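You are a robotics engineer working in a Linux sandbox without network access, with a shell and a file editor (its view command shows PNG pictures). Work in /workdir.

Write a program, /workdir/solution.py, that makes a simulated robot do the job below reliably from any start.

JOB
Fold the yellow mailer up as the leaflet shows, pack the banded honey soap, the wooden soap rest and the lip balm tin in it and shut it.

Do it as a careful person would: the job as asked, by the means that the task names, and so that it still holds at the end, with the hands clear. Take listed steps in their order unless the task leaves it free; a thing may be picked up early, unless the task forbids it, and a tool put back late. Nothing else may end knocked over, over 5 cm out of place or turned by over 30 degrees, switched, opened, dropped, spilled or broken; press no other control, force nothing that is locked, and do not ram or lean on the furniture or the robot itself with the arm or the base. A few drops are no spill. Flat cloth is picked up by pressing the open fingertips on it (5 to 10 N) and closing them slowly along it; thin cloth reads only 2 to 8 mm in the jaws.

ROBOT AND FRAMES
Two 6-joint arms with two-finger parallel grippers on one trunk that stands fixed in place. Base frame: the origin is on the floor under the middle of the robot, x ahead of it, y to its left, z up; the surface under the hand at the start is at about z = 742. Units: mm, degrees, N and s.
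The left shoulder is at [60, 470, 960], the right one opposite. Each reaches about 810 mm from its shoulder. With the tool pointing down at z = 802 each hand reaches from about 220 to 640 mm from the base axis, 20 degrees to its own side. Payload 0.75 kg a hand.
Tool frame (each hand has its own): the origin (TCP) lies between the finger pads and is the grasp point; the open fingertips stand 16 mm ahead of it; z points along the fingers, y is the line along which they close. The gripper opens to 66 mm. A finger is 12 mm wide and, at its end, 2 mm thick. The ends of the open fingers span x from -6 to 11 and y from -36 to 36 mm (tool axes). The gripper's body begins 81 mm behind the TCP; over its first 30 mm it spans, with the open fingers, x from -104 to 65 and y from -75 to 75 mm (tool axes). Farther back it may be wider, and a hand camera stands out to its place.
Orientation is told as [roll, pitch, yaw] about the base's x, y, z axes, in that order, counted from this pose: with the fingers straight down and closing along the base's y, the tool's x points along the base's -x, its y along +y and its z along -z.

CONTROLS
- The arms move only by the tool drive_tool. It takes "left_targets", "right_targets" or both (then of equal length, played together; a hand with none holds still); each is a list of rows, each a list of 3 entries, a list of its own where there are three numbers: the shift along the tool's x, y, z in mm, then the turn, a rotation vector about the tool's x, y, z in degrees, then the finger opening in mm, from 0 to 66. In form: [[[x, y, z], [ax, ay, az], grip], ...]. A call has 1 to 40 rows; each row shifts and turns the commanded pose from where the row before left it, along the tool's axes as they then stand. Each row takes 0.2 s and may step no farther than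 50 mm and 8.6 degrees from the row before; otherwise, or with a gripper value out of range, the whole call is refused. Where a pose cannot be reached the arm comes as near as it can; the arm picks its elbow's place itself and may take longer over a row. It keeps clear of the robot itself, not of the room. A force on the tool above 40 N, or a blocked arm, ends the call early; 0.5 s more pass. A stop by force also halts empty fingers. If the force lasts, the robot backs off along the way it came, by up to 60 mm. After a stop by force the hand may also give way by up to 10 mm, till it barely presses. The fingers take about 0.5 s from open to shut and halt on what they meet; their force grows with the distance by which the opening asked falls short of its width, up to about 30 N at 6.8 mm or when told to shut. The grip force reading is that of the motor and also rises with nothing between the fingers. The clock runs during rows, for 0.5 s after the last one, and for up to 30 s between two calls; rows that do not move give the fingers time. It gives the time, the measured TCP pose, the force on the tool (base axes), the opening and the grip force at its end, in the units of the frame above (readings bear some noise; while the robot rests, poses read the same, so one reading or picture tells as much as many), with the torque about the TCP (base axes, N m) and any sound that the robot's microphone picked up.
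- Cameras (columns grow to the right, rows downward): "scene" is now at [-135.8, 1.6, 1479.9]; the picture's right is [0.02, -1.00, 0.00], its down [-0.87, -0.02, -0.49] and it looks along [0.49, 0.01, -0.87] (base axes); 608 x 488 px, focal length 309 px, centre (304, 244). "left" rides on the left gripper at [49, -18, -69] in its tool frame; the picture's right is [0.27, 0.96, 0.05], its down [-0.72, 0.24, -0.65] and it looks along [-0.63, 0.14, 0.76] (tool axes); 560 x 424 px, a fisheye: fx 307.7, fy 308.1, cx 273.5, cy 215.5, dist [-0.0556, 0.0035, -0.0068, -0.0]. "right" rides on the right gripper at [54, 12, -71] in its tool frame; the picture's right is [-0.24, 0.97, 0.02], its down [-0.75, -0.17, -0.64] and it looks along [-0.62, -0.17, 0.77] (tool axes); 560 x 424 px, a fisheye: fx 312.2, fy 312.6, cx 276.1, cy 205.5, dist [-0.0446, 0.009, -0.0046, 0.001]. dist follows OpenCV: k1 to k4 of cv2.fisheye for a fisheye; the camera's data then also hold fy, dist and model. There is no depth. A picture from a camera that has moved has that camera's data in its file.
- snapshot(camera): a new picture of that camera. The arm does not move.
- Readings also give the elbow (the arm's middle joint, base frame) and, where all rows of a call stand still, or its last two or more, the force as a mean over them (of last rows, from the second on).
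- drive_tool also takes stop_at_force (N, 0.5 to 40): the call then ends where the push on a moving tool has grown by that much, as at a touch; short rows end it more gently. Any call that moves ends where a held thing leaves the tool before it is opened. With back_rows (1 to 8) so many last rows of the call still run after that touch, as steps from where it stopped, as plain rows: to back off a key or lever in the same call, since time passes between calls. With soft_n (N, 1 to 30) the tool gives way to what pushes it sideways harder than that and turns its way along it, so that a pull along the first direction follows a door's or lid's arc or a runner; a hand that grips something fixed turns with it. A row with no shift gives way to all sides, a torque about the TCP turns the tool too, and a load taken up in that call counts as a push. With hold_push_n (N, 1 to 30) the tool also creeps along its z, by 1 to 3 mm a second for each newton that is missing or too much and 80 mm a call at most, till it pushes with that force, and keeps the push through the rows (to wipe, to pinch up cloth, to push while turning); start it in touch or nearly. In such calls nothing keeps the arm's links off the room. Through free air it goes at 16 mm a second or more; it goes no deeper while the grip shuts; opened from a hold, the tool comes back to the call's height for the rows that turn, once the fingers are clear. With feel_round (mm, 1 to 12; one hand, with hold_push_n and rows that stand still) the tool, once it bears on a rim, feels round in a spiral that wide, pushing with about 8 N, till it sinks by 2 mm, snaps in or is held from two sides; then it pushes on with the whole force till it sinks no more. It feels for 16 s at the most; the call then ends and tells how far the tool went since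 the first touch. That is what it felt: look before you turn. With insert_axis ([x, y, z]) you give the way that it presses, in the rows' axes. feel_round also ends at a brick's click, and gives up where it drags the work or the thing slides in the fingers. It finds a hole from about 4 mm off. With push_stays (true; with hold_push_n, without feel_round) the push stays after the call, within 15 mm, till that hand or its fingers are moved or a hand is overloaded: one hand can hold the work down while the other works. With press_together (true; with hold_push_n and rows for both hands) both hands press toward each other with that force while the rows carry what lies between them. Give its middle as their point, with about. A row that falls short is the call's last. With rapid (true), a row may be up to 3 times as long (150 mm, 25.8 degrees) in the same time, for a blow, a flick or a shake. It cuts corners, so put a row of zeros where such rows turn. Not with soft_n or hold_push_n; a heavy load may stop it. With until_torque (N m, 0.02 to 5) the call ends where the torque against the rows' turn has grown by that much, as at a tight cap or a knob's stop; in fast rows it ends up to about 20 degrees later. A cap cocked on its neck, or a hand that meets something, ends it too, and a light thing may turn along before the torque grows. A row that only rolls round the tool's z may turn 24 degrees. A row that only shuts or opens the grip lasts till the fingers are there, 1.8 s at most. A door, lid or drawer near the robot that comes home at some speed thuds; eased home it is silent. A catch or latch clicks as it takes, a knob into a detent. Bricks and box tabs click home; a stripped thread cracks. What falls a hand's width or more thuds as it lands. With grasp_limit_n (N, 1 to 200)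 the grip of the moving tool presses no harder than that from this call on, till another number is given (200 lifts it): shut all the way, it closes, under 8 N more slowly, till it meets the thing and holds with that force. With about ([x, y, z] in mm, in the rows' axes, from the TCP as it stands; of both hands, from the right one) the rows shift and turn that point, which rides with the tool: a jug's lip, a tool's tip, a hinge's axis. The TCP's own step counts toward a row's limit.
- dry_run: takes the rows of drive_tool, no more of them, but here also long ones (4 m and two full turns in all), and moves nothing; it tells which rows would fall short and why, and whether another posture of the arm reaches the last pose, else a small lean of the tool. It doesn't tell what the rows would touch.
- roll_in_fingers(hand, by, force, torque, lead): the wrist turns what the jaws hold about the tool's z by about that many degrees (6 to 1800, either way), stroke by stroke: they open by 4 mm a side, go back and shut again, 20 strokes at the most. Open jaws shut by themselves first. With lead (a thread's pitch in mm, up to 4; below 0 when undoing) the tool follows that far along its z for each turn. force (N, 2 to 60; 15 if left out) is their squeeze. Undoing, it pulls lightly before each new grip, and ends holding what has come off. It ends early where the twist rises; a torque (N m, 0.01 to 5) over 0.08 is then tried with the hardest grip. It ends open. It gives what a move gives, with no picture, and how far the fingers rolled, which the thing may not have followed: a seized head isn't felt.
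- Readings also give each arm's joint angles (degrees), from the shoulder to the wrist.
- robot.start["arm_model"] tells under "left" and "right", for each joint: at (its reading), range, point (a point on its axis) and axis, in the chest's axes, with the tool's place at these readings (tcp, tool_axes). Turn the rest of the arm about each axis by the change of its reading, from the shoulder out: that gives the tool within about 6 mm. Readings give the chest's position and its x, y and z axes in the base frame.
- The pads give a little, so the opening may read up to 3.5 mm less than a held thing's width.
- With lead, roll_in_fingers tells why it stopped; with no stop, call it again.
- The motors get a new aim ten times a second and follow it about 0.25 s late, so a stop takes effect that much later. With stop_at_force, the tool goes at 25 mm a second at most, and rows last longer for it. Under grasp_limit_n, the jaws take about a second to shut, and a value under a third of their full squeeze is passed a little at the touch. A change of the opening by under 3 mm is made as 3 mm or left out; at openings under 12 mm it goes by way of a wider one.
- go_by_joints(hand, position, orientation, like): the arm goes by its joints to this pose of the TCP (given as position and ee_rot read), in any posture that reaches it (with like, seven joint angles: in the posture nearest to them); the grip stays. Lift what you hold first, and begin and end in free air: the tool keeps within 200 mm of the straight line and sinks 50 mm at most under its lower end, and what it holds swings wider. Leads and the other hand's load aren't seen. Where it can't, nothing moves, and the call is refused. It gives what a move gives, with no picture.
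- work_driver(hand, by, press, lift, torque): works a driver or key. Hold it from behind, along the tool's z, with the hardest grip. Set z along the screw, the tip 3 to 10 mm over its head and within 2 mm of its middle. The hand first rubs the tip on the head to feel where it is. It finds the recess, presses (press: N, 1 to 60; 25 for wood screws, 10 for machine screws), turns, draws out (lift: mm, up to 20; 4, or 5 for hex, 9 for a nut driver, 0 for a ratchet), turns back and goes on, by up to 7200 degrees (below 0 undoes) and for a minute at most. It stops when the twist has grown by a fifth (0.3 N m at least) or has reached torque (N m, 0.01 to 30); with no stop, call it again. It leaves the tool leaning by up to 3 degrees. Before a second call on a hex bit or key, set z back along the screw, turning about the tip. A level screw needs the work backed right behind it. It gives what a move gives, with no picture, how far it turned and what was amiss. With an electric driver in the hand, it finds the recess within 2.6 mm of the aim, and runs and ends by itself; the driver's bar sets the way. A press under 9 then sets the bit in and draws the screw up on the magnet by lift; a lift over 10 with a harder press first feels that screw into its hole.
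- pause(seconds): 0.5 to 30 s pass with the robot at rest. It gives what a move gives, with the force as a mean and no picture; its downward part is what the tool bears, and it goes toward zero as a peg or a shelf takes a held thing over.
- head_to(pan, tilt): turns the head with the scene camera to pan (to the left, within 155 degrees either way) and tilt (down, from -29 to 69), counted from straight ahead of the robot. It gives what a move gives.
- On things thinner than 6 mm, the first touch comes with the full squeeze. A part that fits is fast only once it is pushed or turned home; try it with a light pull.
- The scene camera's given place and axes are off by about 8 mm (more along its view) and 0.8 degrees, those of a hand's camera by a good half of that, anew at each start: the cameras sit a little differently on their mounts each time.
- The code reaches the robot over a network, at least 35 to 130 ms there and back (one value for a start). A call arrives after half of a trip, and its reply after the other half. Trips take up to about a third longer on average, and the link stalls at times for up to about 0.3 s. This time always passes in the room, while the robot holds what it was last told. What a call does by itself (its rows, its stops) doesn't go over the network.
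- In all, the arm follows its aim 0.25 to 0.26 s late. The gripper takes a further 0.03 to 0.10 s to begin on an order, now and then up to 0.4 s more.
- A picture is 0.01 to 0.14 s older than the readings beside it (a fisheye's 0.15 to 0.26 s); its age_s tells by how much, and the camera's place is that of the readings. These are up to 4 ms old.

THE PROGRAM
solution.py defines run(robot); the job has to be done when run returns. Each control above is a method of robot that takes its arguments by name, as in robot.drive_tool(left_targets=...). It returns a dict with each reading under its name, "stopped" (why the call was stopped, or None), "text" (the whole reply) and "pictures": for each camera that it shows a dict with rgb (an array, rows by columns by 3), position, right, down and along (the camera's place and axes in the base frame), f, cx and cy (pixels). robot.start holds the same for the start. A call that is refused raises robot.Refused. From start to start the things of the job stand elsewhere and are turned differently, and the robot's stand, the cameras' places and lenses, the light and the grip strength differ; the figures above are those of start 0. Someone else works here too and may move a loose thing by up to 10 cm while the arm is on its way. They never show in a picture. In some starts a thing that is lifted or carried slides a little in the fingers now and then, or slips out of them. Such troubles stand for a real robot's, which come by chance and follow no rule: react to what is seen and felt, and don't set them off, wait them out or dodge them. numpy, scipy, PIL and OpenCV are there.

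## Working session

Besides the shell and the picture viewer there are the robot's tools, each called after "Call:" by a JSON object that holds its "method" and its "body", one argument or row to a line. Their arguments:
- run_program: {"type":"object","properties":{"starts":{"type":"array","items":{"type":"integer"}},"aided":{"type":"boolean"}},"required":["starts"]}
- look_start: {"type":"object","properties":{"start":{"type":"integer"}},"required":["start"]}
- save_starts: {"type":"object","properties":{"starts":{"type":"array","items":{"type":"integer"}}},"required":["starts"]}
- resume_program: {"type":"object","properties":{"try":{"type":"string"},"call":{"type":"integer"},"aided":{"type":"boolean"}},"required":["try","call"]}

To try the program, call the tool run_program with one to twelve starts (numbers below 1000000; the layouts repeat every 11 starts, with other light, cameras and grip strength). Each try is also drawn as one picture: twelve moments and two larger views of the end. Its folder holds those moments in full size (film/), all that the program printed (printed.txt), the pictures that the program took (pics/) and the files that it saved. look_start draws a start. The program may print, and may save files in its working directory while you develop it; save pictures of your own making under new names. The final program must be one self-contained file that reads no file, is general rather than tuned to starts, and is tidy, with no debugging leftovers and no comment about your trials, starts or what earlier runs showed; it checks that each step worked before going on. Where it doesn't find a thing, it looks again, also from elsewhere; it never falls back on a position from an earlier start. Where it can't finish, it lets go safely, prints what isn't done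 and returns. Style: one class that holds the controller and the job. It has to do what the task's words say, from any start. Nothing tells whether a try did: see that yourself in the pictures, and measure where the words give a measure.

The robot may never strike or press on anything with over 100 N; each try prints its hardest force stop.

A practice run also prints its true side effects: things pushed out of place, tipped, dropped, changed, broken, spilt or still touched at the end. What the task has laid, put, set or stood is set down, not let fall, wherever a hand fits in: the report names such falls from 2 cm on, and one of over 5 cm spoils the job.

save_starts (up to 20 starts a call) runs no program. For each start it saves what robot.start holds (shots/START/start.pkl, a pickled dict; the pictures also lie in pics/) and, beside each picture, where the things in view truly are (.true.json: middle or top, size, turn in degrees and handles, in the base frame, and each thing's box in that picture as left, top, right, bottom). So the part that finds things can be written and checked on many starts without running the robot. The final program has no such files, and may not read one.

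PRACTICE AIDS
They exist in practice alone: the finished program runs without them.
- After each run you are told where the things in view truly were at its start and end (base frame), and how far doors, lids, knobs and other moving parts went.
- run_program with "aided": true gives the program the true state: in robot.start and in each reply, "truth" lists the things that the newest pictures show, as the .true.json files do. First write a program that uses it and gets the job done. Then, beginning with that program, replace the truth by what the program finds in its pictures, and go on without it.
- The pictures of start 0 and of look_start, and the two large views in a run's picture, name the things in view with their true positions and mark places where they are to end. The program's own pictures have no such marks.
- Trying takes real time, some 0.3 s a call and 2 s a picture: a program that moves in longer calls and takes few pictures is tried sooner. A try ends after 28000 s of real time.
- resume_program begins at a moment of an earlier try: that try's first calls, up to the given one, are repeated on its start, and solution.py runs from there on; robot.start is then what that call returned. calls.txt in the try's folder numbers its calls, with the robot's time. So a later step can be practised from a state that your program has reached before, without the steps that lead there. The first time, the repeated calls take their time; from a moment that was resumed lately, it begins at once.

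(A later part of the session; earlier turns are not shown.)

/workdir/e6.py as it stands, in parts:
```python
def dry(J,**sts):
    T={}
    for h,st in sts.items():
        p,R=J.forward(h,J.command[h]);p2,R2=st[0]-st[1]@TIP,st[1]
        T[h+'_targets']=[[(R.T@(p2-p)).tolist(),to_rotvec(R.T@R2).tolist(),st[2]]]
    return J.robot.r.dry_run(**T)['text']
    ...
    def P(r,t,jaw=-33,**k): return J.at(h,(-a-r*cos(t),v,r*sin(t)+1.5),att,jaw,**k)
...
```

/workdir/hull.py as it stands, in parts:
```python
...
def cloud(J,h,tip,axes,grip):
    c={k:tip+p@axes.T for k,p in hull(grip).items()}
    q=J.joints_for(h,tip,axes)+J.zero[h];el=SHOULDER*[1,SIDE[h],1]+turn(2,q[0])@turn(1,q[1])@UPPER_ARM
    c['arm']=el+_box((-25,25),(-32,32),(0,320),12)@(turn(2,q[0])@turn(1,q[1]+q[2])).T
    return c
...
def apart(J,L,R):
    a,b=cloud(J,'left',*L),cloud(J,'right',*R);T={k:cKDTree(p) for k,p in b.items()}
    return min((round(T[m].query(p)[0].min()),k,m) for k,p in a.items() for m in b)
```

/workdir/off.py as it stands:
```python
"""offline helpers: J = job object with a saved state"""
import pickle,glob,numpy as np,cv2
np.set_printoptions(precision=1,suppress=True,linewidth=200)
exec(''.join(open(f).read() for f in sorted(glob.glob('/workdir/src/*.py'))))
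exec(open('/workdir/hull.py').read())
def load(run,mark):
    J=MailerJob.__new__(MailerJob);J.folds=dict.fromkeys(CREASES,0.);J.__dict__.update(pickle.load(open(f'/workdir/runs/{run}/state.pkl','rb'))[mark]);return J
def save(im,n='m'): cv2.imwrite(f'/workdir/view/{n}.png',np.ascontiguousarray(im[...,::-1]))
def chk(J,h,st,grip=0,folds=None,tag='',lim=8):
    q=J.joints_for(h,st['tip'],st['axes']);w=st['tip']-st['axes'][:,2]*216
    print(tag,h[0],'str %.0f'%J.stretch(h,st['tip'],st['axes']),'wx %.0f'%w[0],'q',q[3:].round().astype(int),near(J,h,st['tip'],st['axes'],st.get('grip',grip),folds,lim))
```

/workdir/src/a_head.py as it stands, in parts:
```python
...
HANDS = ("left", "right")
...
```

Call:
{"method": "resume_program", "body": {
  "try": "018_start0",
  "call": 47,
  "aided": true
}}

```text
start 0: the program ran to its end; ended at 229 s after 631 calls; force stops 0; side effects: gift is still touched; picture: runs/021_start0/film.png
truly, at the start (base frame, mm): yellow mailer middle [333.0, -40.0, 744.0], turned -99.0 degrees; banded honey soap middle [450.0, 317.0, 753.0], turned 56.0 degrees; yellow mailer inside top [337.0, -41.0, 745.0], turned -99.0 degrees; wooden soap rest middle [491.0, -316.0, 751.0], turned 89.0 degrees; lip balm tin middle [370.0, -297.0, 752.0], turned -73.0 degrees; yellow mailer left outer wall middle [355.0, 95.0, 744.0], turned to -0.0 degrees (shut 90.0, open 0.0); yellow mailer left wall top middle [360.0, 128.0, 744.0], turned to 0.0 degrees (shut 90.0, open 0.0); yellow mailer left front ear middle [268.0, 99.0, 744.0], turned to -0.0 degrees (shut 90.0, open 0.0); yellow mailer left inner wall middle [365.0, 161.0, 744.0], turned to 0.0 degrees (shut 90.0, open 0.0); yellow mailer left back ear middle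 [438.0, 72.0, 744.0], turned to 0.0 degrees (shut 90.0, open 0.0); yellow mailer front wall middle [246.0, -26.0, 744.0], turned to 0.0 degrees (shut 90.0, open 0.0); yellow mailer back wall middle [419.0, -55.0, 744.0], turned to -0.0 degrees (shut 90.0, open 0.0); yellow mailer right inner wall middle [300.0, -242.0, 744.0], turned to 0.0 degrees (shut 90.0, open 0.0); yellow mailer right wall top middle [305.0, -209.0, 744.0], turned to 0.0 degrees (shut 90.0, open 0.0); yellow mailer right outer wall middle [311.0, -175.0, 744.0], turned to 0.0 degrees (shut 90.0, open 0.0); yellow mailer left lid wing middle [523.0, 47.0, 744.0], turned to 0.0 degrees (shut 90.0, open 0.0)
truly, at the end (base frame, mm): yellow mailer middle [432.0, -20.0, 744.0], turned -94.0 degrees; banded honey soap middle [450.0, 317.0, 753.0], turned 56.0 degrees; yellow mailer inside top [437.0, -20.0, 745.0], turned -94.0 degrees; wooden soap rest middle [491.0, -316.0, 751.0], turned 89.0 degrees; lip balm tin middle [370.0, -297.0, 752.0], turned -73.0 degrees; yellow mailer front wall middle [376.0, -16.0, 774.0], turned to 90.4 degrees (shut 90.0, open 0.0); yellow mailer right back ear middle [509.0, -153.0, 744.0], turned to 0.0 degrees (shut 90.0, open 0.0); yellow mailer right outer wall middle [423.0, -156.0, 744.0], turned to 0.2 degrees (shut 90.0, open 0.0); yellow mailer back wall middle [520.0, -26.0, 744.0], turned to 0.0 degrees (shut 90.0, open 0.0); yellow mailer right front ear middle [352.0, -137.0, 773.0], turned to -35.9 degrees (shut 90.0, open 0.0); yellow mailer right wall top middle [420.0, -190.0, 744.0], turned to 0.1 degrees (shut 90.0, open 0.0); yellow mailer right lid wing middle [598.0, -149.0, 744.0], turned to 0.0 degrees (shut 90.0, open 0.0); yellow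 mailer right inner wall middle [418.0, -223.0, 744.0], turned to -0.0 degrees (shut 90.0, open 0.0); yellow mailer lid middle [606.0, -32.0, 744.0], turned to -0.0 degrees (shut 90.0, open 0.0); yellow mailer left front ear middle [370.0, 108.0, 773.0], turned to -35.9 degrees (shut 90.0, open 0.0); yellow mailer left outer wall middle [442.0, 117.0, 744.0], turned to 0.1 degrees (shut 90.0, open 0.0)
truly, parts that move: yellow mailer left outer wall turns from 90 (shut) to 0 (open) degrees: -0 at the start, -0 to 0.1 on the way, 0.1 at the end; yellow mailer left wall top turns from 90 (shut) to 0 (open) degrees: 0 at the start, 0 to 0.1 on the way, 0.1 at the end; yellow mailer left front ear turns from 90 (shut) to 0 (open) degrees: -0 at the start, -74 to -0 on the way, -35.9 at the end; yellow mailer left inner wall turns from 90 (shut) to 0 (open) degrees: 0 at the start, 0 to 0 on the way, -0 at the end; yellow mailer left back ear turns from 90 (shut) to 0 (open) degrees: 0 at the start, 0 to 0 on the way, 0 at the end; yellow mailer front wall turns from 90 (shut) to 0 (open) degrees: 0 at the start, 0 to 160 on the way, 90.4 at the end; yellow mailer back wall turns from 90 (shut) to 0 (open) degrees: -0 at the start, -0 to 0.9 on the way, 0 at the end; yellow mailer right inner wall turns from 90 (shut) to 0 (open) degrees: 0 at the start, 0 to 0 on the way, -0 at the end
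```

```bash
cd /workdir && ./p
```

```text
## /workdir/runs/021_start0
600 60.72100877761841
50 hold: R[26 2 4] m[1 2 0] F[-3 -4 22] g0 <fp0/base -1,fm-0/base -1> box[1 0 2] y0 t0 fw=5
52 in: L[-107 33 6] m[1 -2 2] F[-4 5 2] g11 <fp-0/fw -1,fm9/fw 0> box[0 0 2] y0 t0 fw=7
53 70: L[-76 33 50] m[-5 -2 -3] F[-4 0 -3] g10 <fm0/fw -1> box[0 0 2] y-1 t0 fw=62
54 off: L[-123 34 8] m[1 -1 0] F[-1 3 1] g0 <> box[0 0 2] y-1 t0 fw=29
57 hold: R[46 -64 6] m[4 2 2] F[-1 -2 23] g0 <fp0/base 0,fm0/base -1> box[0 0 2] y0 t0 fw=29
== mark half call 57 t 183.1
58 20: L[-109 -26 17] m[-4 -1 -2] F[-6 6 2] g0 <fp15/fw -0> box[0 0 2] y0 t0 fw=29
 [-3.52, 6.48, 1.79] 0.37
59 40: L[-103 -26 28] m[-7 -1 -7] F[-2 0 -2] g0 <fp12/fw -1> box[0 0 2] y0 t0 fw=41
 [-2.57, 1.52, -2.04] 0.79
60 60: L[-91 -27 41] m[-8 -2 -5] F[-3 4 -2] g0 <fp9/fw -1> box[1 0 3] y0 t1 fw=55
 [-4.24, 4.29, -0.79] 0.99
61 80: L[-73 -27 48] m[-7 -2 -4] F[-5 4 1] g0 <fp12/fw -1> box[1 0 2] y1 t0 fw=74
 [-4.83, 5.86, 1.2] 0.79
62 100: L[-60 -32 49] m[-12 -7 -3] F[-6 4 1] g0 <fp12/fw -1,fm0/fw 1> box[1 0 2] y1 t0 fw=87
 [-5.24, 5.62, 0.47] 1.4
63 120: L[-44 -35 45] m[-13 -10 0] F[-6 5 2] g0 <fp0/fw -1,fm-0/fw -0> box[1 0 2] y1 t0 fw=107
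 [-5.68, 5.04, 2.74] 1.57
64 140: L[-30 -37 37] m[-12 -12 3] F[-4 2 4] g0 <fp0/fw -1,fm-0/fw -1> box[1 0 2] y1 t0 fw=128
 [-4.6, 2.8, 4.16] 1.6
65 160: L[-19 -37 28] m[-10 -12 9] F[-10 9 11] g0 <fp0/fw -1,fm0/fw -1> box[1 -1 2] y1 t0 fw=145 lfe=-24 rfe=-24
 [-10.7, 11.79, 13.46] 1.53
66 170: L[-15 -38 23] m[-8 -13 12] F[-10 8 12] g0 <fp0/fw -1,fm-0/fw -1> box[2 -1 2] y1 t0 fw=154 lfe=-53 rfe=-53
 [-11.36, 13.2, 16.12] 1.39
67 155: L[-18 -37 27] m[-8 -12 4] F[1 -6 2] g0 <fp0/fw -1,fm0/fw -1> box[2 -1 2] y1 t0 fw=146 lfe=-35 rfe=-35
 [0.74, -6.24, 2.09] 1.1
68 135: L[-28 -32 36] m[-7 -7 -2] F[1 -5 -1] g0 <fp0/fw -1,fm0/fw -1> box[2 -1 2] y1 t0 fw=129 lfe=-27 rfe=-27
 [1.28, -5.7, -0.53] 0.83
69 115: L[-39 -28 44] m[-3 -3 -4] F[1 -4 1] g0 <fp0/fw -1,fm0/fw -1> box[2 -1 2] y1 t0 fw=112 lfe=-27 rfe=-27
 [0.53, -3.85, -0.77] 0.48
70 95: L[-53 -25 48] m[-1 0 -4] F[3 -6 -1] g0 <fp-0/fw -1,fm0/fw -0> box[2 -1 2] y1 t0 fw=94 lfe=-27 rfe=-27
 [1.66, -4.89, -1.44] 0.14
71 75: L[-69 -25 48] m[1 0 -3] F[2 -4 0] g0 <> box[2 -1 2] y1 t0 fw=84 lfe=-27 rfe=-27
 [2.07, -4.42, -1.35] 0.05
72 120: L[-38 -29 45] m[-6 -4 -1] F[-4 3 1] g0 <fp-0/fw -1,fm0/fw -1> box[2 -1 2] y1 t0 fw=113 lfe=-27 rfe=-27
 [-3.58, 4.4, 0.74] 0.85
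73 140: L[-23 -30 36] m[-6 -5 2] F[-4 4 2] g0 <fp-0/fw -1,fm-0/fw -1> box[2 -1 2] y1 t0 fw=134 lfe=-27 rfe=-27
 [-3.15, 3.9, 2.51] 0.81
74 160: L[-13 -30 24] m[-4 -5 5] F[-8 8 7] g0 <fp0/fw -1,fm-0/fw -1> box[2 -2 2] y1 t0 fw=153 lfe=-53 rfe=-53
 [-8.46, 11.52, 9.82] 0.68
75 170: L[-11 -30 19] m[-4 -5 9] F[-12 11 13] g0 <fp0/fw -1,fm-0/fw -1> box[2 -2 2] y1 t0 fw=160 lfe=-74 rfe=-74
 [-10.0, 12.8, 13.27] 0.69
76 140: L[-22 -28 33] m[-4 -3 -1] F[1 -5 -1] g0 <fp0/fw -1,fm-0/fw -1> box[2 -2 2] y1 t0 fw=138 lfe=-36 rfe=-36
 [1.43, -4.53, -0.38] 0.45
77 100: L[-48 -25 47] m[0 0 -5] F[2 -4 -1] g0 <fp0/fw -1,fm0/fw -0> box[2 -2 2] y1 t0 fw=100 lfe=-36 rfe=-36
 [1.9, -4.53, -1.23] -0.03
78 60: L[-82 -24 42] m[1 1 -3] F[2 -3 -2] g0 <> box[2 -2 2] y1 t0 fw=90 lfe=-36 rfe=-36
 [1.62, -4.69, -1.46] -0.01
. 
```

```bash
cd /workdir
cat > t.py <<'E'
from off import *
import re,collections
J=load('014_start0','placed');J.zero={h:np.zeros(6) for h in HANDS}
D=pickle.load(open('runs/021_start0/dry.pkl','rb'))
print(collections.Counter(re.sub(r'[-\d.]+','#',t)[:170] for s,t in D).most_common(8))
R=[]
for s,t in D[:300]:
    C=cloud(J,'left',*s['left']);d={k:np.hypot(np.maximum(P[:,0]-170,0),np.maximum(np.abs(P[:,2]-815)-20,0)).min() for k,P in C.items()}
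    k=min(d,key=d.get);R.append((d[k],k[0],'body' in t))
for k in set(r[1] for r in R): print(k,[(lo,sum(r[2] for r in R if lo<=r[0]<lo+5 and r[1]==k),sum(1 for r in R if lo<=r[0]<lo+5 and r[1]==k)) for lo in range(0,45,5)])
R=[apart(J,s['left'],s['right'])+('other arm' in t,) for s,t in D[300:]]
print([(lo,sum(r[3] for r in R if lo<=r[0]<lo+5),sum(1 for r in R if lo<=r[0]<lo+5)) for lo in range(0,50,5)]);print([r for r in R if r[3] and r[0]>20][:12])
E
python3 t.py
```

```text
[('every row is in reach', 560), ("left hand would fall short: row # (row #: the arm would meet the robot's body; short by # mm and # degrees; no clear posture reaches the last pose from here; it does with", 15), ("left hand would fall short: row # (row #: the arm would meet the robot's body; short by # mm and # degrees; no clear posture reaches the last pose from here)", 10), ("left hand would fall short: row # (row #: the arm can't take that pose from this posture; short by # mm and # degrees; another posture of the arm reaches the last pose)", 8), ('left hand would fall short: row # (row #: the arm would meet the other arm; short by # mm and # degrees; another posture of the arm reaches the last pose)', 2), ("left hand would fall short: row # (row #: the arm would meet the robot's body; short by # mm and # degrees; another posture of the arm reaches the last pose)", 1), ("left hand would fall short: row # (row #: the arm can't take that pose from this posture; short by # mm and # degrees; no clear posture reaches the last pose from here; i", 1), ('left hand would fall short: row # (row #: joint # at its end (# is at the shoulder); short by # mm and # degrees; another posture of the arm reaches the last pose)', 1)]
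f [(0, 6, 10), (5, 3, 8), (10, 2, 7), (15, 4, 13), (20, 1, 6), (25, 1, 9), (30, 0, 3), (35, 0, 1), (40, 0, 2)]
r [(0, 3, 16), (5, 1, 15), (10, 1, 18), (15, 1, 12), (20, 0, 13), (25, 0, 13), (30, 0, 10), (35, 0, 12), (40, 0, 15)]
c [(0, 0, 10), (5, 2, 5), (10, 0, 7), (15, 0, 5), (20, 0, 6), (25, 0, 4), (30, 0, 14), (35, 0, 6), (40, 0, 8)]
d [(0, 0, 6), (5, 0, 6), (10, 0, 13), (15, 0, 4), (20, 0, 6), (25, 0, 2), (30, 0, 4), (35, 0, 5), (40, 0, 3)]
m [(0, 1, 1), (5, 0, 0), (10, 0, 0), (15, 0, 0), (20, 0, 1), (25, 0, 1), (30, 0, 0), (35, 0, 0), (40, 0, 0)]
[(0, 2, 36), (5, 0, 37), (10, 1, 44), (15, 0, 42), (20, 0, 37), (25, 0, 27), (30, 0, 23), (35, 0, 19), (40, 0, 22), (45, 0, 13)]
[]
```

```bash
cd /workdir && cat > t.py <<'E'
from off import *
J=load('014_start0','placed');J.zero={h:np.zeros(6) for h in HANDS}
D=[d for d in pickle.load(open('runs/021_start0/dry.pkl','rb'))[:300] if 'every' in d[1] or ('body' in d[1] and 'no clear' in d[1])]
C=[np.vstack(list(cloud(J,'left',*s['left']).values())) for s,t in D];y=np.array(['body' in t for s,t in D]);R=[]
for zt in range(790,860,5):
  for zb in (700,740,760,780,800):
    if zb>=zt: continue
    mx=np.array([np.r_[P[(P[:,2]<zt)&(P[:,2]>zb),0],999].min() for P in C])
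    for x in range(150,215,2): R.append((((mx<x)!=y).sum(),zt,zb,x,mx[y].max().round()))
print(sorted(R)[:8])
E
python3 t.py
```

```text
[(np.int64(23), 830, 700, 174, np.float64(205.0)), (np.int64(23), 830, 740, 174, np.float64(205.0)), (np.int64(23), 830, 760, 174, np.float64(205.0)), (np.int64(23), 830, 780, 174, np.float64(205.0)), (np.int64(23), 830, 800, 174, np.float64(205.0)), (np.int64(24), 790, 700, 162, np.float64(999.0)), (np.int64(24), 790, 700, 164, np.float64(999.0)), (np.int64(24), 790, 700, 166, np.float64(999.0))]
```

```bash
cd /workdir && cat > t.py <<'E'
from off import *
import re
J=load('014_start0','placed');J.zero={h:np.zeros(6) for h in HANDS}
D=[d for d in pickle.load(open('runs/021_start0/dry.pkl','rb'))[:300] if 'every' in d[1] or ('body' in d[1] and 'no clear' in d[1])]
y=np.array(['body' in t for s,t in D]);R=[]
T=np.array([s['left'][0] for s,t in D]);A=np.array([s['left'][1] for s,t in D])
print(y.sum())
# sphere on the tool axis against a box
for back in range(0,200,8):
  P=T-back*A[:,:,2]
  for zt in range(780,900,5):
    for xe in range(130,260,10):
      d=np.hypot(np.maximum(P[:,0]-xe,0),np.maximum(P[:,2]-zt,0))
      for r in range(1,110,3): R.append((int(((d<r)!=y).sum()),back,zt,xe,r))
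print(sorted(R)[:8])
for s,t in [d for d,k in zip(D,y) if k][:12]: print(s['left'][0].round(),(s['left'][1][:,2]*100).round(),s['left'][2],re.findall(r'short by ([\d.]+)',t))
E
python3 t.py
```

```text
25
[(13, 48, 780, 140, 97), (13, 48, 795, 170, 64), (13, 48, 800, 170, 61), (13, 48, 805, 190, 46), (13, 48, 830, 180, 34), (14, 40, 785, 160, 73), (14, 40, 795, 180, 55), (14, 40, 810, 190, 37)]
[225.  98. 799.] [ 46.  -3. -89.] 0.0 ['41.0']
[232.  85. 795.] [ 40.  11. -91.] 0.0 ['8.0']
[223. 105. 787.] [ 23.  15. -96.] 0.0 ['32.0']
[212. 145. 780.] [ 14. -39. -91.] 0.0 ['44.0']
[302.  61. 741.] [ 68.  23. -70.] 0.0 ['11.0']
[205.  38. 801.] [ -4.  25. -97.] 0.0 ['30.0']
[204. -24. 808.] [ 34.  21. -92.] 0.0 ['58.0']
[227. 138. 794.] [ 44.  12. -89.] 0.0 ['36.0']
[213. 142. 785.] [ 18. -13. -97.] 0.0 ['31.0']
[206.  -3. 773.] [ -10.    1. -100.] 0.0 ['48.0']
[230.  21. 791.] [ 17. -20. -97.] 0.0 ['17.0']
[228.  40. 765.] [  6. -33. -94.] 0.0 ['30.0']
```

```bash
cd /workdir && ls -la && wc -l src/*.py *.py && ls runs | tail -30
```

```text
total 148
drwxr-xr-x  8 agent agent  4096 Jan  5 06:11 .
drwxr-xr-x 22 root  root   4096 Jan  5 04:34 ..
-rw-r--r--  1 agent agent   580 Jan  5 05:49 build.py
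-rw-r--r--  1 agent agent  5820 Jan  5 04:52 dev.py
-rw-r--r--  1 agent agent  4333 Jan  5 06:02 devbase.py
-rw-r--r--  1 agent agent  1632 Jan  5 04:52 e1.py
-rw-r--r--  1 agent agent  1318 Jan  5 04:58 e2.py
-rw-r--r--  1 agent agent  1679 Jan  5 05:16 e3.py
-rw-r--r--  1 agent agent   936 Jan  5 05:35 e4.py
-rw-r--r--  1 agent agent  1079 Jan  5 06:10 e5.py
-rw-r--r--  1 agent agent  2397 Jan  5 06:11 e6.py
-rw-r--r--  1 agent agent  2208 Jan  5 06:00 hull.py
-rw-r--r--  1 agent agent  1062 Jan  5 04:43 mont.py
-rw-r--r--  1 agent agent   836 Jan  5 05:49 off.py
-rwxr-xr-x  1 agent agent   167 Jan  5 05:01 p
drwxr-xr-x  2 agent agent  4096 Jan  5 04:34 pics
drwxr-xr-x 26 agent agent  4096 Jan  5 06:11 runs
drwxr-xr-x 22 agent agent  4096 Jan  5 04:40 shots
-rw-r--r--  1 agent agent 43922 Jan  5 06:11 solution.py
drwxr-xr-x  2 agent agent  4096 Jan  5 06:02 src
drwxr-xr-x  3 agent agent  4096 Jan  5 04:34 start0
-rw-r--r--  1 agent agent   838 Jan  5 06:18 t.py
drwxr-xr-x  2 agent agent  4096 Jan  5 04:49 view
    87 src/a_head.py
    38 src/b_kin.py
   133 src/c_move.py
    52 src/cc_box.py
   217 src/d_see.py
    62 src/f_fold.py
    10 build.py
   101 dev.py
    69 devbase.py
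    27 e1.py
    22 e2.py
    36 e3.py
    20 e4.py
    17 e5.py
    38 e6.py
    37 hull.py
    19 mont.py
    11 off.py
   737 solution.py
    16 t.py
  1749 total
002_start0
003_start0
003_start1
003_start3
004_start0
004_start3
005_start3
006_start3
007_start3
008_start3
009_start3
010_start3
011_start3
012_start3
013_start3
014_start0
014_start1
015_start0
016_start0
017_start0
018_start0
019_start0
020_start0
021_start0
```

```bash
cd /workdir && cat src/a_head.py src/b_kin.py src/c_move.py src/cc_box.py
```

```text
"""Folds a roll-end mailer from its flat blank, packs three things in it and shuts it."""
import cv2
import numpy as np
from scipy.ndimage import map_coordinates
from scipy.optimize import least_squares

HANDS = ("left", "right")
SIDE = {"left": 1.0, "right": -1.0}
OTHER = {"left": "right", "right": "left"}
TOOL_DOWN = np.diag([-1.0, 1.0, -1.0])
UP = np.array([0.0, 0.0, 1.0])

# The arm, in mm: shoulder, upper arm, forearm, wrist to TCP, and the fingertips in the tool frame.
SHOULDER = np.array([60.0, 470.0, 960.0])
UPPER_ARM = np.array([59.55, 0.0, 300.0])
FOREARM = 300.0
HAND = 199.7
TIP = np.array([2.5, 0.0, 16.0])
JOINT_LOW = np.array([-175.0, -104.0, 2.0, -175.0, -105.0, -175.0])
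JOINT_HIGH = np.array([175.0, 70.0, 178.0, 175.0, 126.0, 175.0])

JOINT_SLACK = np.array([0.08, 0.78, 0.42, 0.3, 0.3, 0.25])  # degrees that friction holds each joint back
JOINT_SPRING = np.array([1.1, 4.0, 3.7, 1.3, 1.8, 0.2])  # N m per degree

CARD = 3.0
CREASES = ("front wall", "back wall", "lid", "tuck flap") + tuple(
    f"{side} {part}" for side in HANDS
    for part in ("front ear", "back ear", "outer wall", "wall top", "inner wall", "lid wing"))


def cos(degrees):
    return np.cos(np.radians(degrees))


def sin(degrees):
    return np.sin(np.radians(degrees))


def turn(axis, degrees):
    """Rotation matrix about the x (0), y (1) or z (2) axis."""
    c, s = cos(degrees), sin(degrees)
    i, j = (axis + 1) % 3, (axis + 2) % 3
    m = np.eye(3)
    m[i, i], m[i, j], m[j, i], m[j, j] = c, -s, s, c
    return m


def from_rotvec(degrees):
    return cv2.Rodrigues(np.radians(np.asarray(degrees, float)))[0]


def to_rotvec(matrix):
    axis = np.array([matrix[2, 1] - matrix[1, 2], matrix[0, 2] - matrix[2, 0], matrix[1, 0] - matrix[0, 1]]) / 2
    sine, cosine = np.linalg.norm(axis), (np.trace(matrix) - 1) / 2
    if cosine < -0.99:
        return np.degrees(cv2.Rodrigues(np.ascontiguousarray(matrix))[0].ravel())
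    return np.degrees(axis * (np.arctan2(sine, cosine) / sine if sine > 1e-12 else 1.0))


def unit(v):
    v = np.asarray(v, float)
    return v / (np.linalg.norm(v, axis=-1, keepdims=True) + 1e-12)


class Unfinished(Exception):
    """A step of the job could not be done."""


class MailerJob:
    """The controller of the two arms and the job that they do."""

    def __init__(self, robot):
        self.robot = robot
        self.reading = robot.start
        self.zero = {h: np.zeros(6) for h in HANDS}
        self.mount = {c: np.zeros(6) for c in HANDS + ("scene",)}
        self.command = {h: self.read_joints(h) for h in HANDS}
        self.aim = {h: self.read_joints(h) for h in HANDS}
        self.sag = {h: np.array([0.0, -0.6, 0.2, 0.0, 0.0, 0.0]) for h in HANDS}
        self.drag = {h: np.zeros(6) for h in HANDS}
        self.push = {h: np.zeros(3) for h in HANDS}
        self.grip = {h: 66.0 for h in HANDS}
        self.origin = np.array([350.0, 0.0, 742.0])
        self.yaw = 0.0
        self.size = np.array([200.0, 108.0, 57.0])
        self.folds = dict.fromkeys(CREASES, 0.0)

    # ------------------------------------------------------------------ kinematics

    @staticmethod
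    def forward(hand, q):
        """TCP position and tool axes at these joint angles."""
        upper = turn(2, q[0]) @ turn(1, q[1])
        fore = upper @ turn(1, q[2])
        axes = fore @ turn(2, q[3]) @ turn(1, q[4]) @ turn(2, q[5])
        return SHOULDER * [1, SIDE[hand], 1] + upper @ UPPER_ARM + fore[:, 2] * FOREARM + axes[:, 2] * HAND, axes

    @staticmethod
    def inverse(hand, position, axes, near):
        """Joint angles of a TCP pose, elbow up and the wrist nearest to the posture given."""
        w = position - axes[:, 2] * HAND - SHOULDER * [1, SIDE[hand], 1]
        upper, span = np.linalg.norm(UPPER_ARM), np.linalg.norm(w)
        crank = np.arctan2(UPPER_ARM[0], UPPER_ARM[2])
        bend = np.arccos(np.clip((span ** 2 - upper ** 2 - FOREARM ** 2) / (2 * upper * FOREARM), -1, 1))
        lean = np.arctan2(np.hypot(w[0], w[1]), w[2]) - np.arctan2(FOREARM * np.sin(bend), upper + FOREARM * np.cos(bend))
        arm = np.degrees([np.arctan2(w[1], w[0]), lean - crank, bend + crank])
        m = (turn(2, arm[0]) @ turn(1, arm[1] + arm[2])).T @ axes
        wrist = np.degrees([np.arctan2(m[1, 2], m[0, 2]), np.arccos(np.clip(m[2, 2], -1, 1)), np.arctan2(m[2, 1], -m[2, 0])])
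        flipped = (wrist * [1, -1, 1] + [360, 180, 360]) % 360 - 180
        return np.r_[arm, min((wrist, flipped), key=lambda c: np.abs(c - near[3:]).sum())]

    def read_pose(self, hand):
        roll, pitch, yaw = self.reading[hand + "_ee_rot"]
        return np.array(self.reading[hand + "_position"]), turn(2, yaw) @ turn(1, pitch) @ turn(0, roll) @ TOOL_DOWN

    def read_joints(self, hand):
        """The motors' joint angles, with the same sense of turning for both arms."""
        told = np.delete(self.reading[hand + "_joint angles"], 2) * np.where([1, 0, 0, 1, 0, 1], -SIDE[hand], 1)
        return self.inverse(hand, *self.read_pose(hand), told)

    def tip(self, hand):
        """Where the middle of the fingertips truly is, and the true tool axes."""
        position, axes = self.forward(hand, self.read_joints(hand) + self.zero[hand])
        return position + axes @ TIP, axes

    def jacobian(self, hand, q):
        """Motion of the fingertips in mm per radian of each joint."""
        def tips(angles):
            position, axes = self.forward(hand, angles)
            return position + axes @ TIP
        return np.degrees([(tips(q + step) - tips(q)) / 0.01 for step in 0.01 * np.eye(6)]).T

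    def joints_for(self, hand, tip, axes, near=None):
        """Motor angles that truly bring the fingertips to this pose."""
        near = np.array([0, 0, 0, 0, 60.0, 0]) if near is None else near
        return self.inverse(hand, tip - axes @ TIP, axes, near) - self.zero[hand]

    def aimed(self, hand):
        position, axes = self.forward(hand, self.aim[hand] + self.zero[hand])
        return position + axes @ TIP, axes

    def stretch(self, hand, tip, axes):
        """Distance from the shoulder to the wrist at this pose."""
        return np.linalg.norm(tip - axes @ TIP - axes[:, 2] * HAND - SHOULDER * [1, SIDE[hand], 1])

    # ------------------------------------------------------------------ motion

    def send(self, plans):
        """Plays motor angles and openings, row by row. False where the robot did not follow them."""
        count = max(len(plan) for plan in plans.values())
        for first in range(0, count, 40):
            targets = {}
            for hand, plan in plans.items():
                position, axes = self.forward(hand, self.command[hand])
                rows = []
                for k in range(first, min(first + 40, count)):
                    self.command[hand], self.grip[hand] = plan[min(k, len(plan) - 1)]
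                    to, to_axes = self.forward(hand, self.command[hand])
                    rows.append([(axes.T @ (to - position)).tolist(), to_rotvec(axes.T @ to_axes).tolist(), float(self.grip[hand])])
                    position, axes = to, to_axes
                targets[hand + "_targets"] = rows
            self.reading = self.robot.drive_tool(**targets)
            if self.reading["stopped"] or "out of reach" in self.reading["text"]:
                raise Unfinished("a hand was stopped on its way")
        return True

    def motor_aim(self, hand):
        """What to ask of the motors so that the soft joints come to the aim and push as wanted."""
        q = self.aim[hand] + self.sag[hand] + JOINT_SLACK * self.drag[hand]
        if self.push[hand].any():
            q = q + self.jacobian(hand, self.aim[hand]).T @ self.push[hand] / 1000 / JOINT_SPRING
        return q

    def plan(self, hand, stations, step):
        """Rows through the stations: dicts with any of tip, axes, grip, push, step and wait."""
        rows, grip = [], self.grip[hand]
        for station in stations:
            start, (tip, axes), push = self.aim[hand], self.aimed(hand), self.push[hand]
            to, to_axes = station.get("tip", tip), station.get("axes", axes)
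            to_push = np.asarray(station.get("push", np.zeros(3) if "tip" in station else push), float)
            grip = station.get("grip", grip)
            swing = to_rotvec(axes.T @ to_axes)
            end = self.joints_for(hand, to, to_axes, station.get("near"))
            wide = np.linalg.norm(swing) > 40 or np.abs(end - start)[3:].max() > 60
            turning = np.abs(end - start)[3:].sum() * 0.7 + np.abs(end - start)[:3].max() * 0.5 if wide else 0
            turning = max(turning, np.linalg.norm(swing))
            count = int(max(1, np.ceil(np.linalg.norm(to - tip) / station.get("step", step)), np.ceil(turning / 6)))
            for share in np.arange(1, count + 1) / count:
                if wide:
                    near = start + share * (end - start)
                    now = self.forward(hand, near + self.zero[hand])[1]
                else:
                    near, now = self.aim[hand], axes @ from_rotvec(share * swing)
                q = self.joints_for(hand, tip + share * (to - tip), now, near)
                self.drag[hand] = np.clip(self.drag[hand] + (q - self.aim[hand]) / 0.12, -1, 1)
                self.aim[hand], self.push[hand] = q, push + share * (to_push - push)
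                rows.append((self.motor_aim(hand), grip))
            rows += [rows[-1]] * station.get("wait", 0)
        return rows

    def move_both(self, stations, step=30.0, free=False):
        """Takes each hand through its stations. After a move in free air the joints' sag is learnt."""
        followed = self.send({hand: self.plan(hand, path, step) for hand, path in stations.items()})
        if followed and free:
            for hand in stations:
                self.sag[hand] = self.sag[hand] + 0.6 * np.clip(self.aim[hand] - self.read_joints(hand), -0.8, 0.8)
        return followed

    def move(self, hand, *stations, step=30.0, free=False):
        return self.move_both({hand: stations}, step, free)

    def miss(self, hand):
        return self.tip(hand)[0] - self.aimed(hand)[0]

    def settle(self, hand, within=1.5):
        """Corrects the hand in free air until it is where it was sent."""
        for _ in range(3):
            if np.linalg.norm(self.miss(hand)) < within:
                break
            error = self.aim[hand] - self.read_joints(hand)
            self.drag[hand] = np.where(np.abs(error) > 0.07, np.sign(error), self.drag[hand] * 0.5)
            self.send({hand: [(self.motor_aim(hand), self.grip[hand])]})
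            self.sag[hand] = self.sag[hand] + 0.6 * np.clip(self.aim[hand] - self.read_joints(hand), -0.8, 0.8)

    @staticmethod
    def attitude(hand, ahead, inward, spin):
        """Tool axes: turned by spin about the vertical, then with the tips swung ahead and inward.

        The angles are those of the left hand; the right hand gets their mirror image."""
        side = SIDE[hand]
        return from_rotvec([-inward * side, -ahead, 0]) @ turn(2, spin * side) @ TOOL_DOWN

    def in_room(self, point):
        """From the mailer's frame (to its back, to its left, up; from the table under its middle) to the base frame."""
        return self.origin + np.asarray(point, float) @ turn(2, self.yaw).T

    def in_mailer(self, point):
        return (point - self.origin) @ turn(2, self.yaw)

    def at(self, hand, point, attitude, jaw=0.0, push=(0, 0, 0), **more):
        """A station in the mailer's frame, mirrored for the right hand.

        jaw picks the point between the fingertips that is meant, in mm along their line of closing."""
        mirror = np.array([1, SIDE[hand], 1])
        axes = turn(2, self.yaw) @ self.attitude(hand, *attitude)
        tip = self.in_room(mirror * point) - axes[:, 1] * jaw * SIDE[hand]
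        return dict(tip=tip, axes=axes, push=turn(2, self.yaw) @ (mirror * push), **more)

    def parked(self, hand):
        return dict(tip=np.array([290.0, 370.0 * SIDE[hand], 1030.0]), axes=self.attitude(hand, 0, 0, -45))


    def aside(self, *hands):
        """Lifts hands over the work and takes them to their own sides."""
        self.move_both({h: [dict(tip=self.aimed(h)[0] + 30 * UP),
                            dict(tip=np.array([320.0, 300.0 * SIDE[h], self.origin[2] + 150]), axes=self.attitude(h, 0, 0, -60))]
                        for h in hands}, step=40, free=True)

    # ------------------------------------------------------------------ the mailer's shape

    @staticmethod
    def cut(size):
        """The measures of the blank that follow from the mailer's length, width and height."""
        length, width, height = size
        return dict(a=width / 2, b=length / 2, h=height, ear=0.44 * width + 2, lid=width - 4, lid_b=length / 2 - 12.4,
                    wing=0.86 * height, tuck=0.9 * height, tuck_b=length / 2 - 16, top=7.0, inner=height - 2.7)

    def pattern(self):
        """Each panel of the flat blank: its parent, a point of its crease, the way out from there, its corners."""
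        c = self.cut(self.size)
        a, b, h, ear, lid, lid_b, wing, tuck_b = (c[k] for k in ("a", "b", "h", "ear", "lid", "lid_b", "wing", "tuck_b"))
        wall, top = a + h, b + h + c["top"]
        end = wall + lid + c["tuck"]

        def whole(half, mirror):
            return np.vstack([half, np.array(half[::-1]) * mirror])
        panels = {
            "base": (None, (0, 0), (1, 0), whole([(-a, b), (a, b)], (1, -1))),
            "front wall": ("base", (-a, 0), (-1, 0), whole([(-wall, b - 3), (-a, b - 3)], (1, -1))),
            "back wall": ("base", (a, 0), (1, 0), whole([(a, b - 3), (wall, b - 3)], (1, -1))),
            "lid": ("back wall", (wall, 0), (1, 0), whole([(wall, lid_b), (wall + lid, lid_b)], (1, -1))),
            "tuck flap": ("lid", (wall + lid, 0), (1, 0), whole(
                [(wall + lid, tuck_b), (end - 20, tuck_b), (end - 6, tuck_b - 6), (end, tuck_b - 20)], (1, -1)))}
        back_ear = np.array([(a + 2.5, 0), (a + 2.5, ear - 4), (a + 6, ear), (a + 0.68 * h, ear),
                             (wall - 3.5, ear / 2), (wall - 1.7, 0)]) + (0, b - 3)
        sided = {
            "front ear": ("front wall", b - 3, back_ear * (-1, 1)),
            "back ear": ("back wall", b - 3, back_ear),
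            "outer wall": ("base", b, whole([(a + 1.4, b), (a + 1.4, b + h)], (-1, 1))),
            "wall top": ("{} outer wall", b + h, whole([(a - 2.5, b + h), (a - 2.5, top)], (-1, 1))),
            "inner wall": ("{} wall top", top, whole([(a - 2.5, top), (a - 5.3, top + c["inner"])], (-1, 1))),
            "lid wing": ("lid", lid_b, np.array([(2, 0), (7, 0.36 * wing), (0.17 * lid, 0.6 * wing), (0.45 * lid, wing),
                                                 (0.79 * lid, wing), (lid - 6.4, 0)]) + (wall, lid_b))}
        for side, sign in SIDE.items():
            for part, (parent, crease, corners) in sided.items():
                panels[f"{side} {part}"] = parent.format(side), (0, sign * crease), (0, sign), corners * (1, sign)
        return panels

    def panels(self, folds=None):
        """The corners of each panel's middle plane and its inward normal, in the mailer's frame, as it is folded."""
        folds = {**self.folds, **(folds or {})}
        frames, shape = {None: (np.eye(3), UP * CARD / 2)}, {}
        for name, (parent, point, out, corners) in self.pattern().items():
            axes, shift = frames[parent]
            swing = turn(1, -out[0] * folds.get(name, 0)) if out[0] else turn(0, out[1] * folds[name])
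            point = np.array([*point, 0.0])
            frames[name] = axes, shift = axes @ swing, shift + axes @ (point - swing @ point)
            shape[name] = corners @ axes[:, :2].T + shift, axes[:, 2]
        return shape
```

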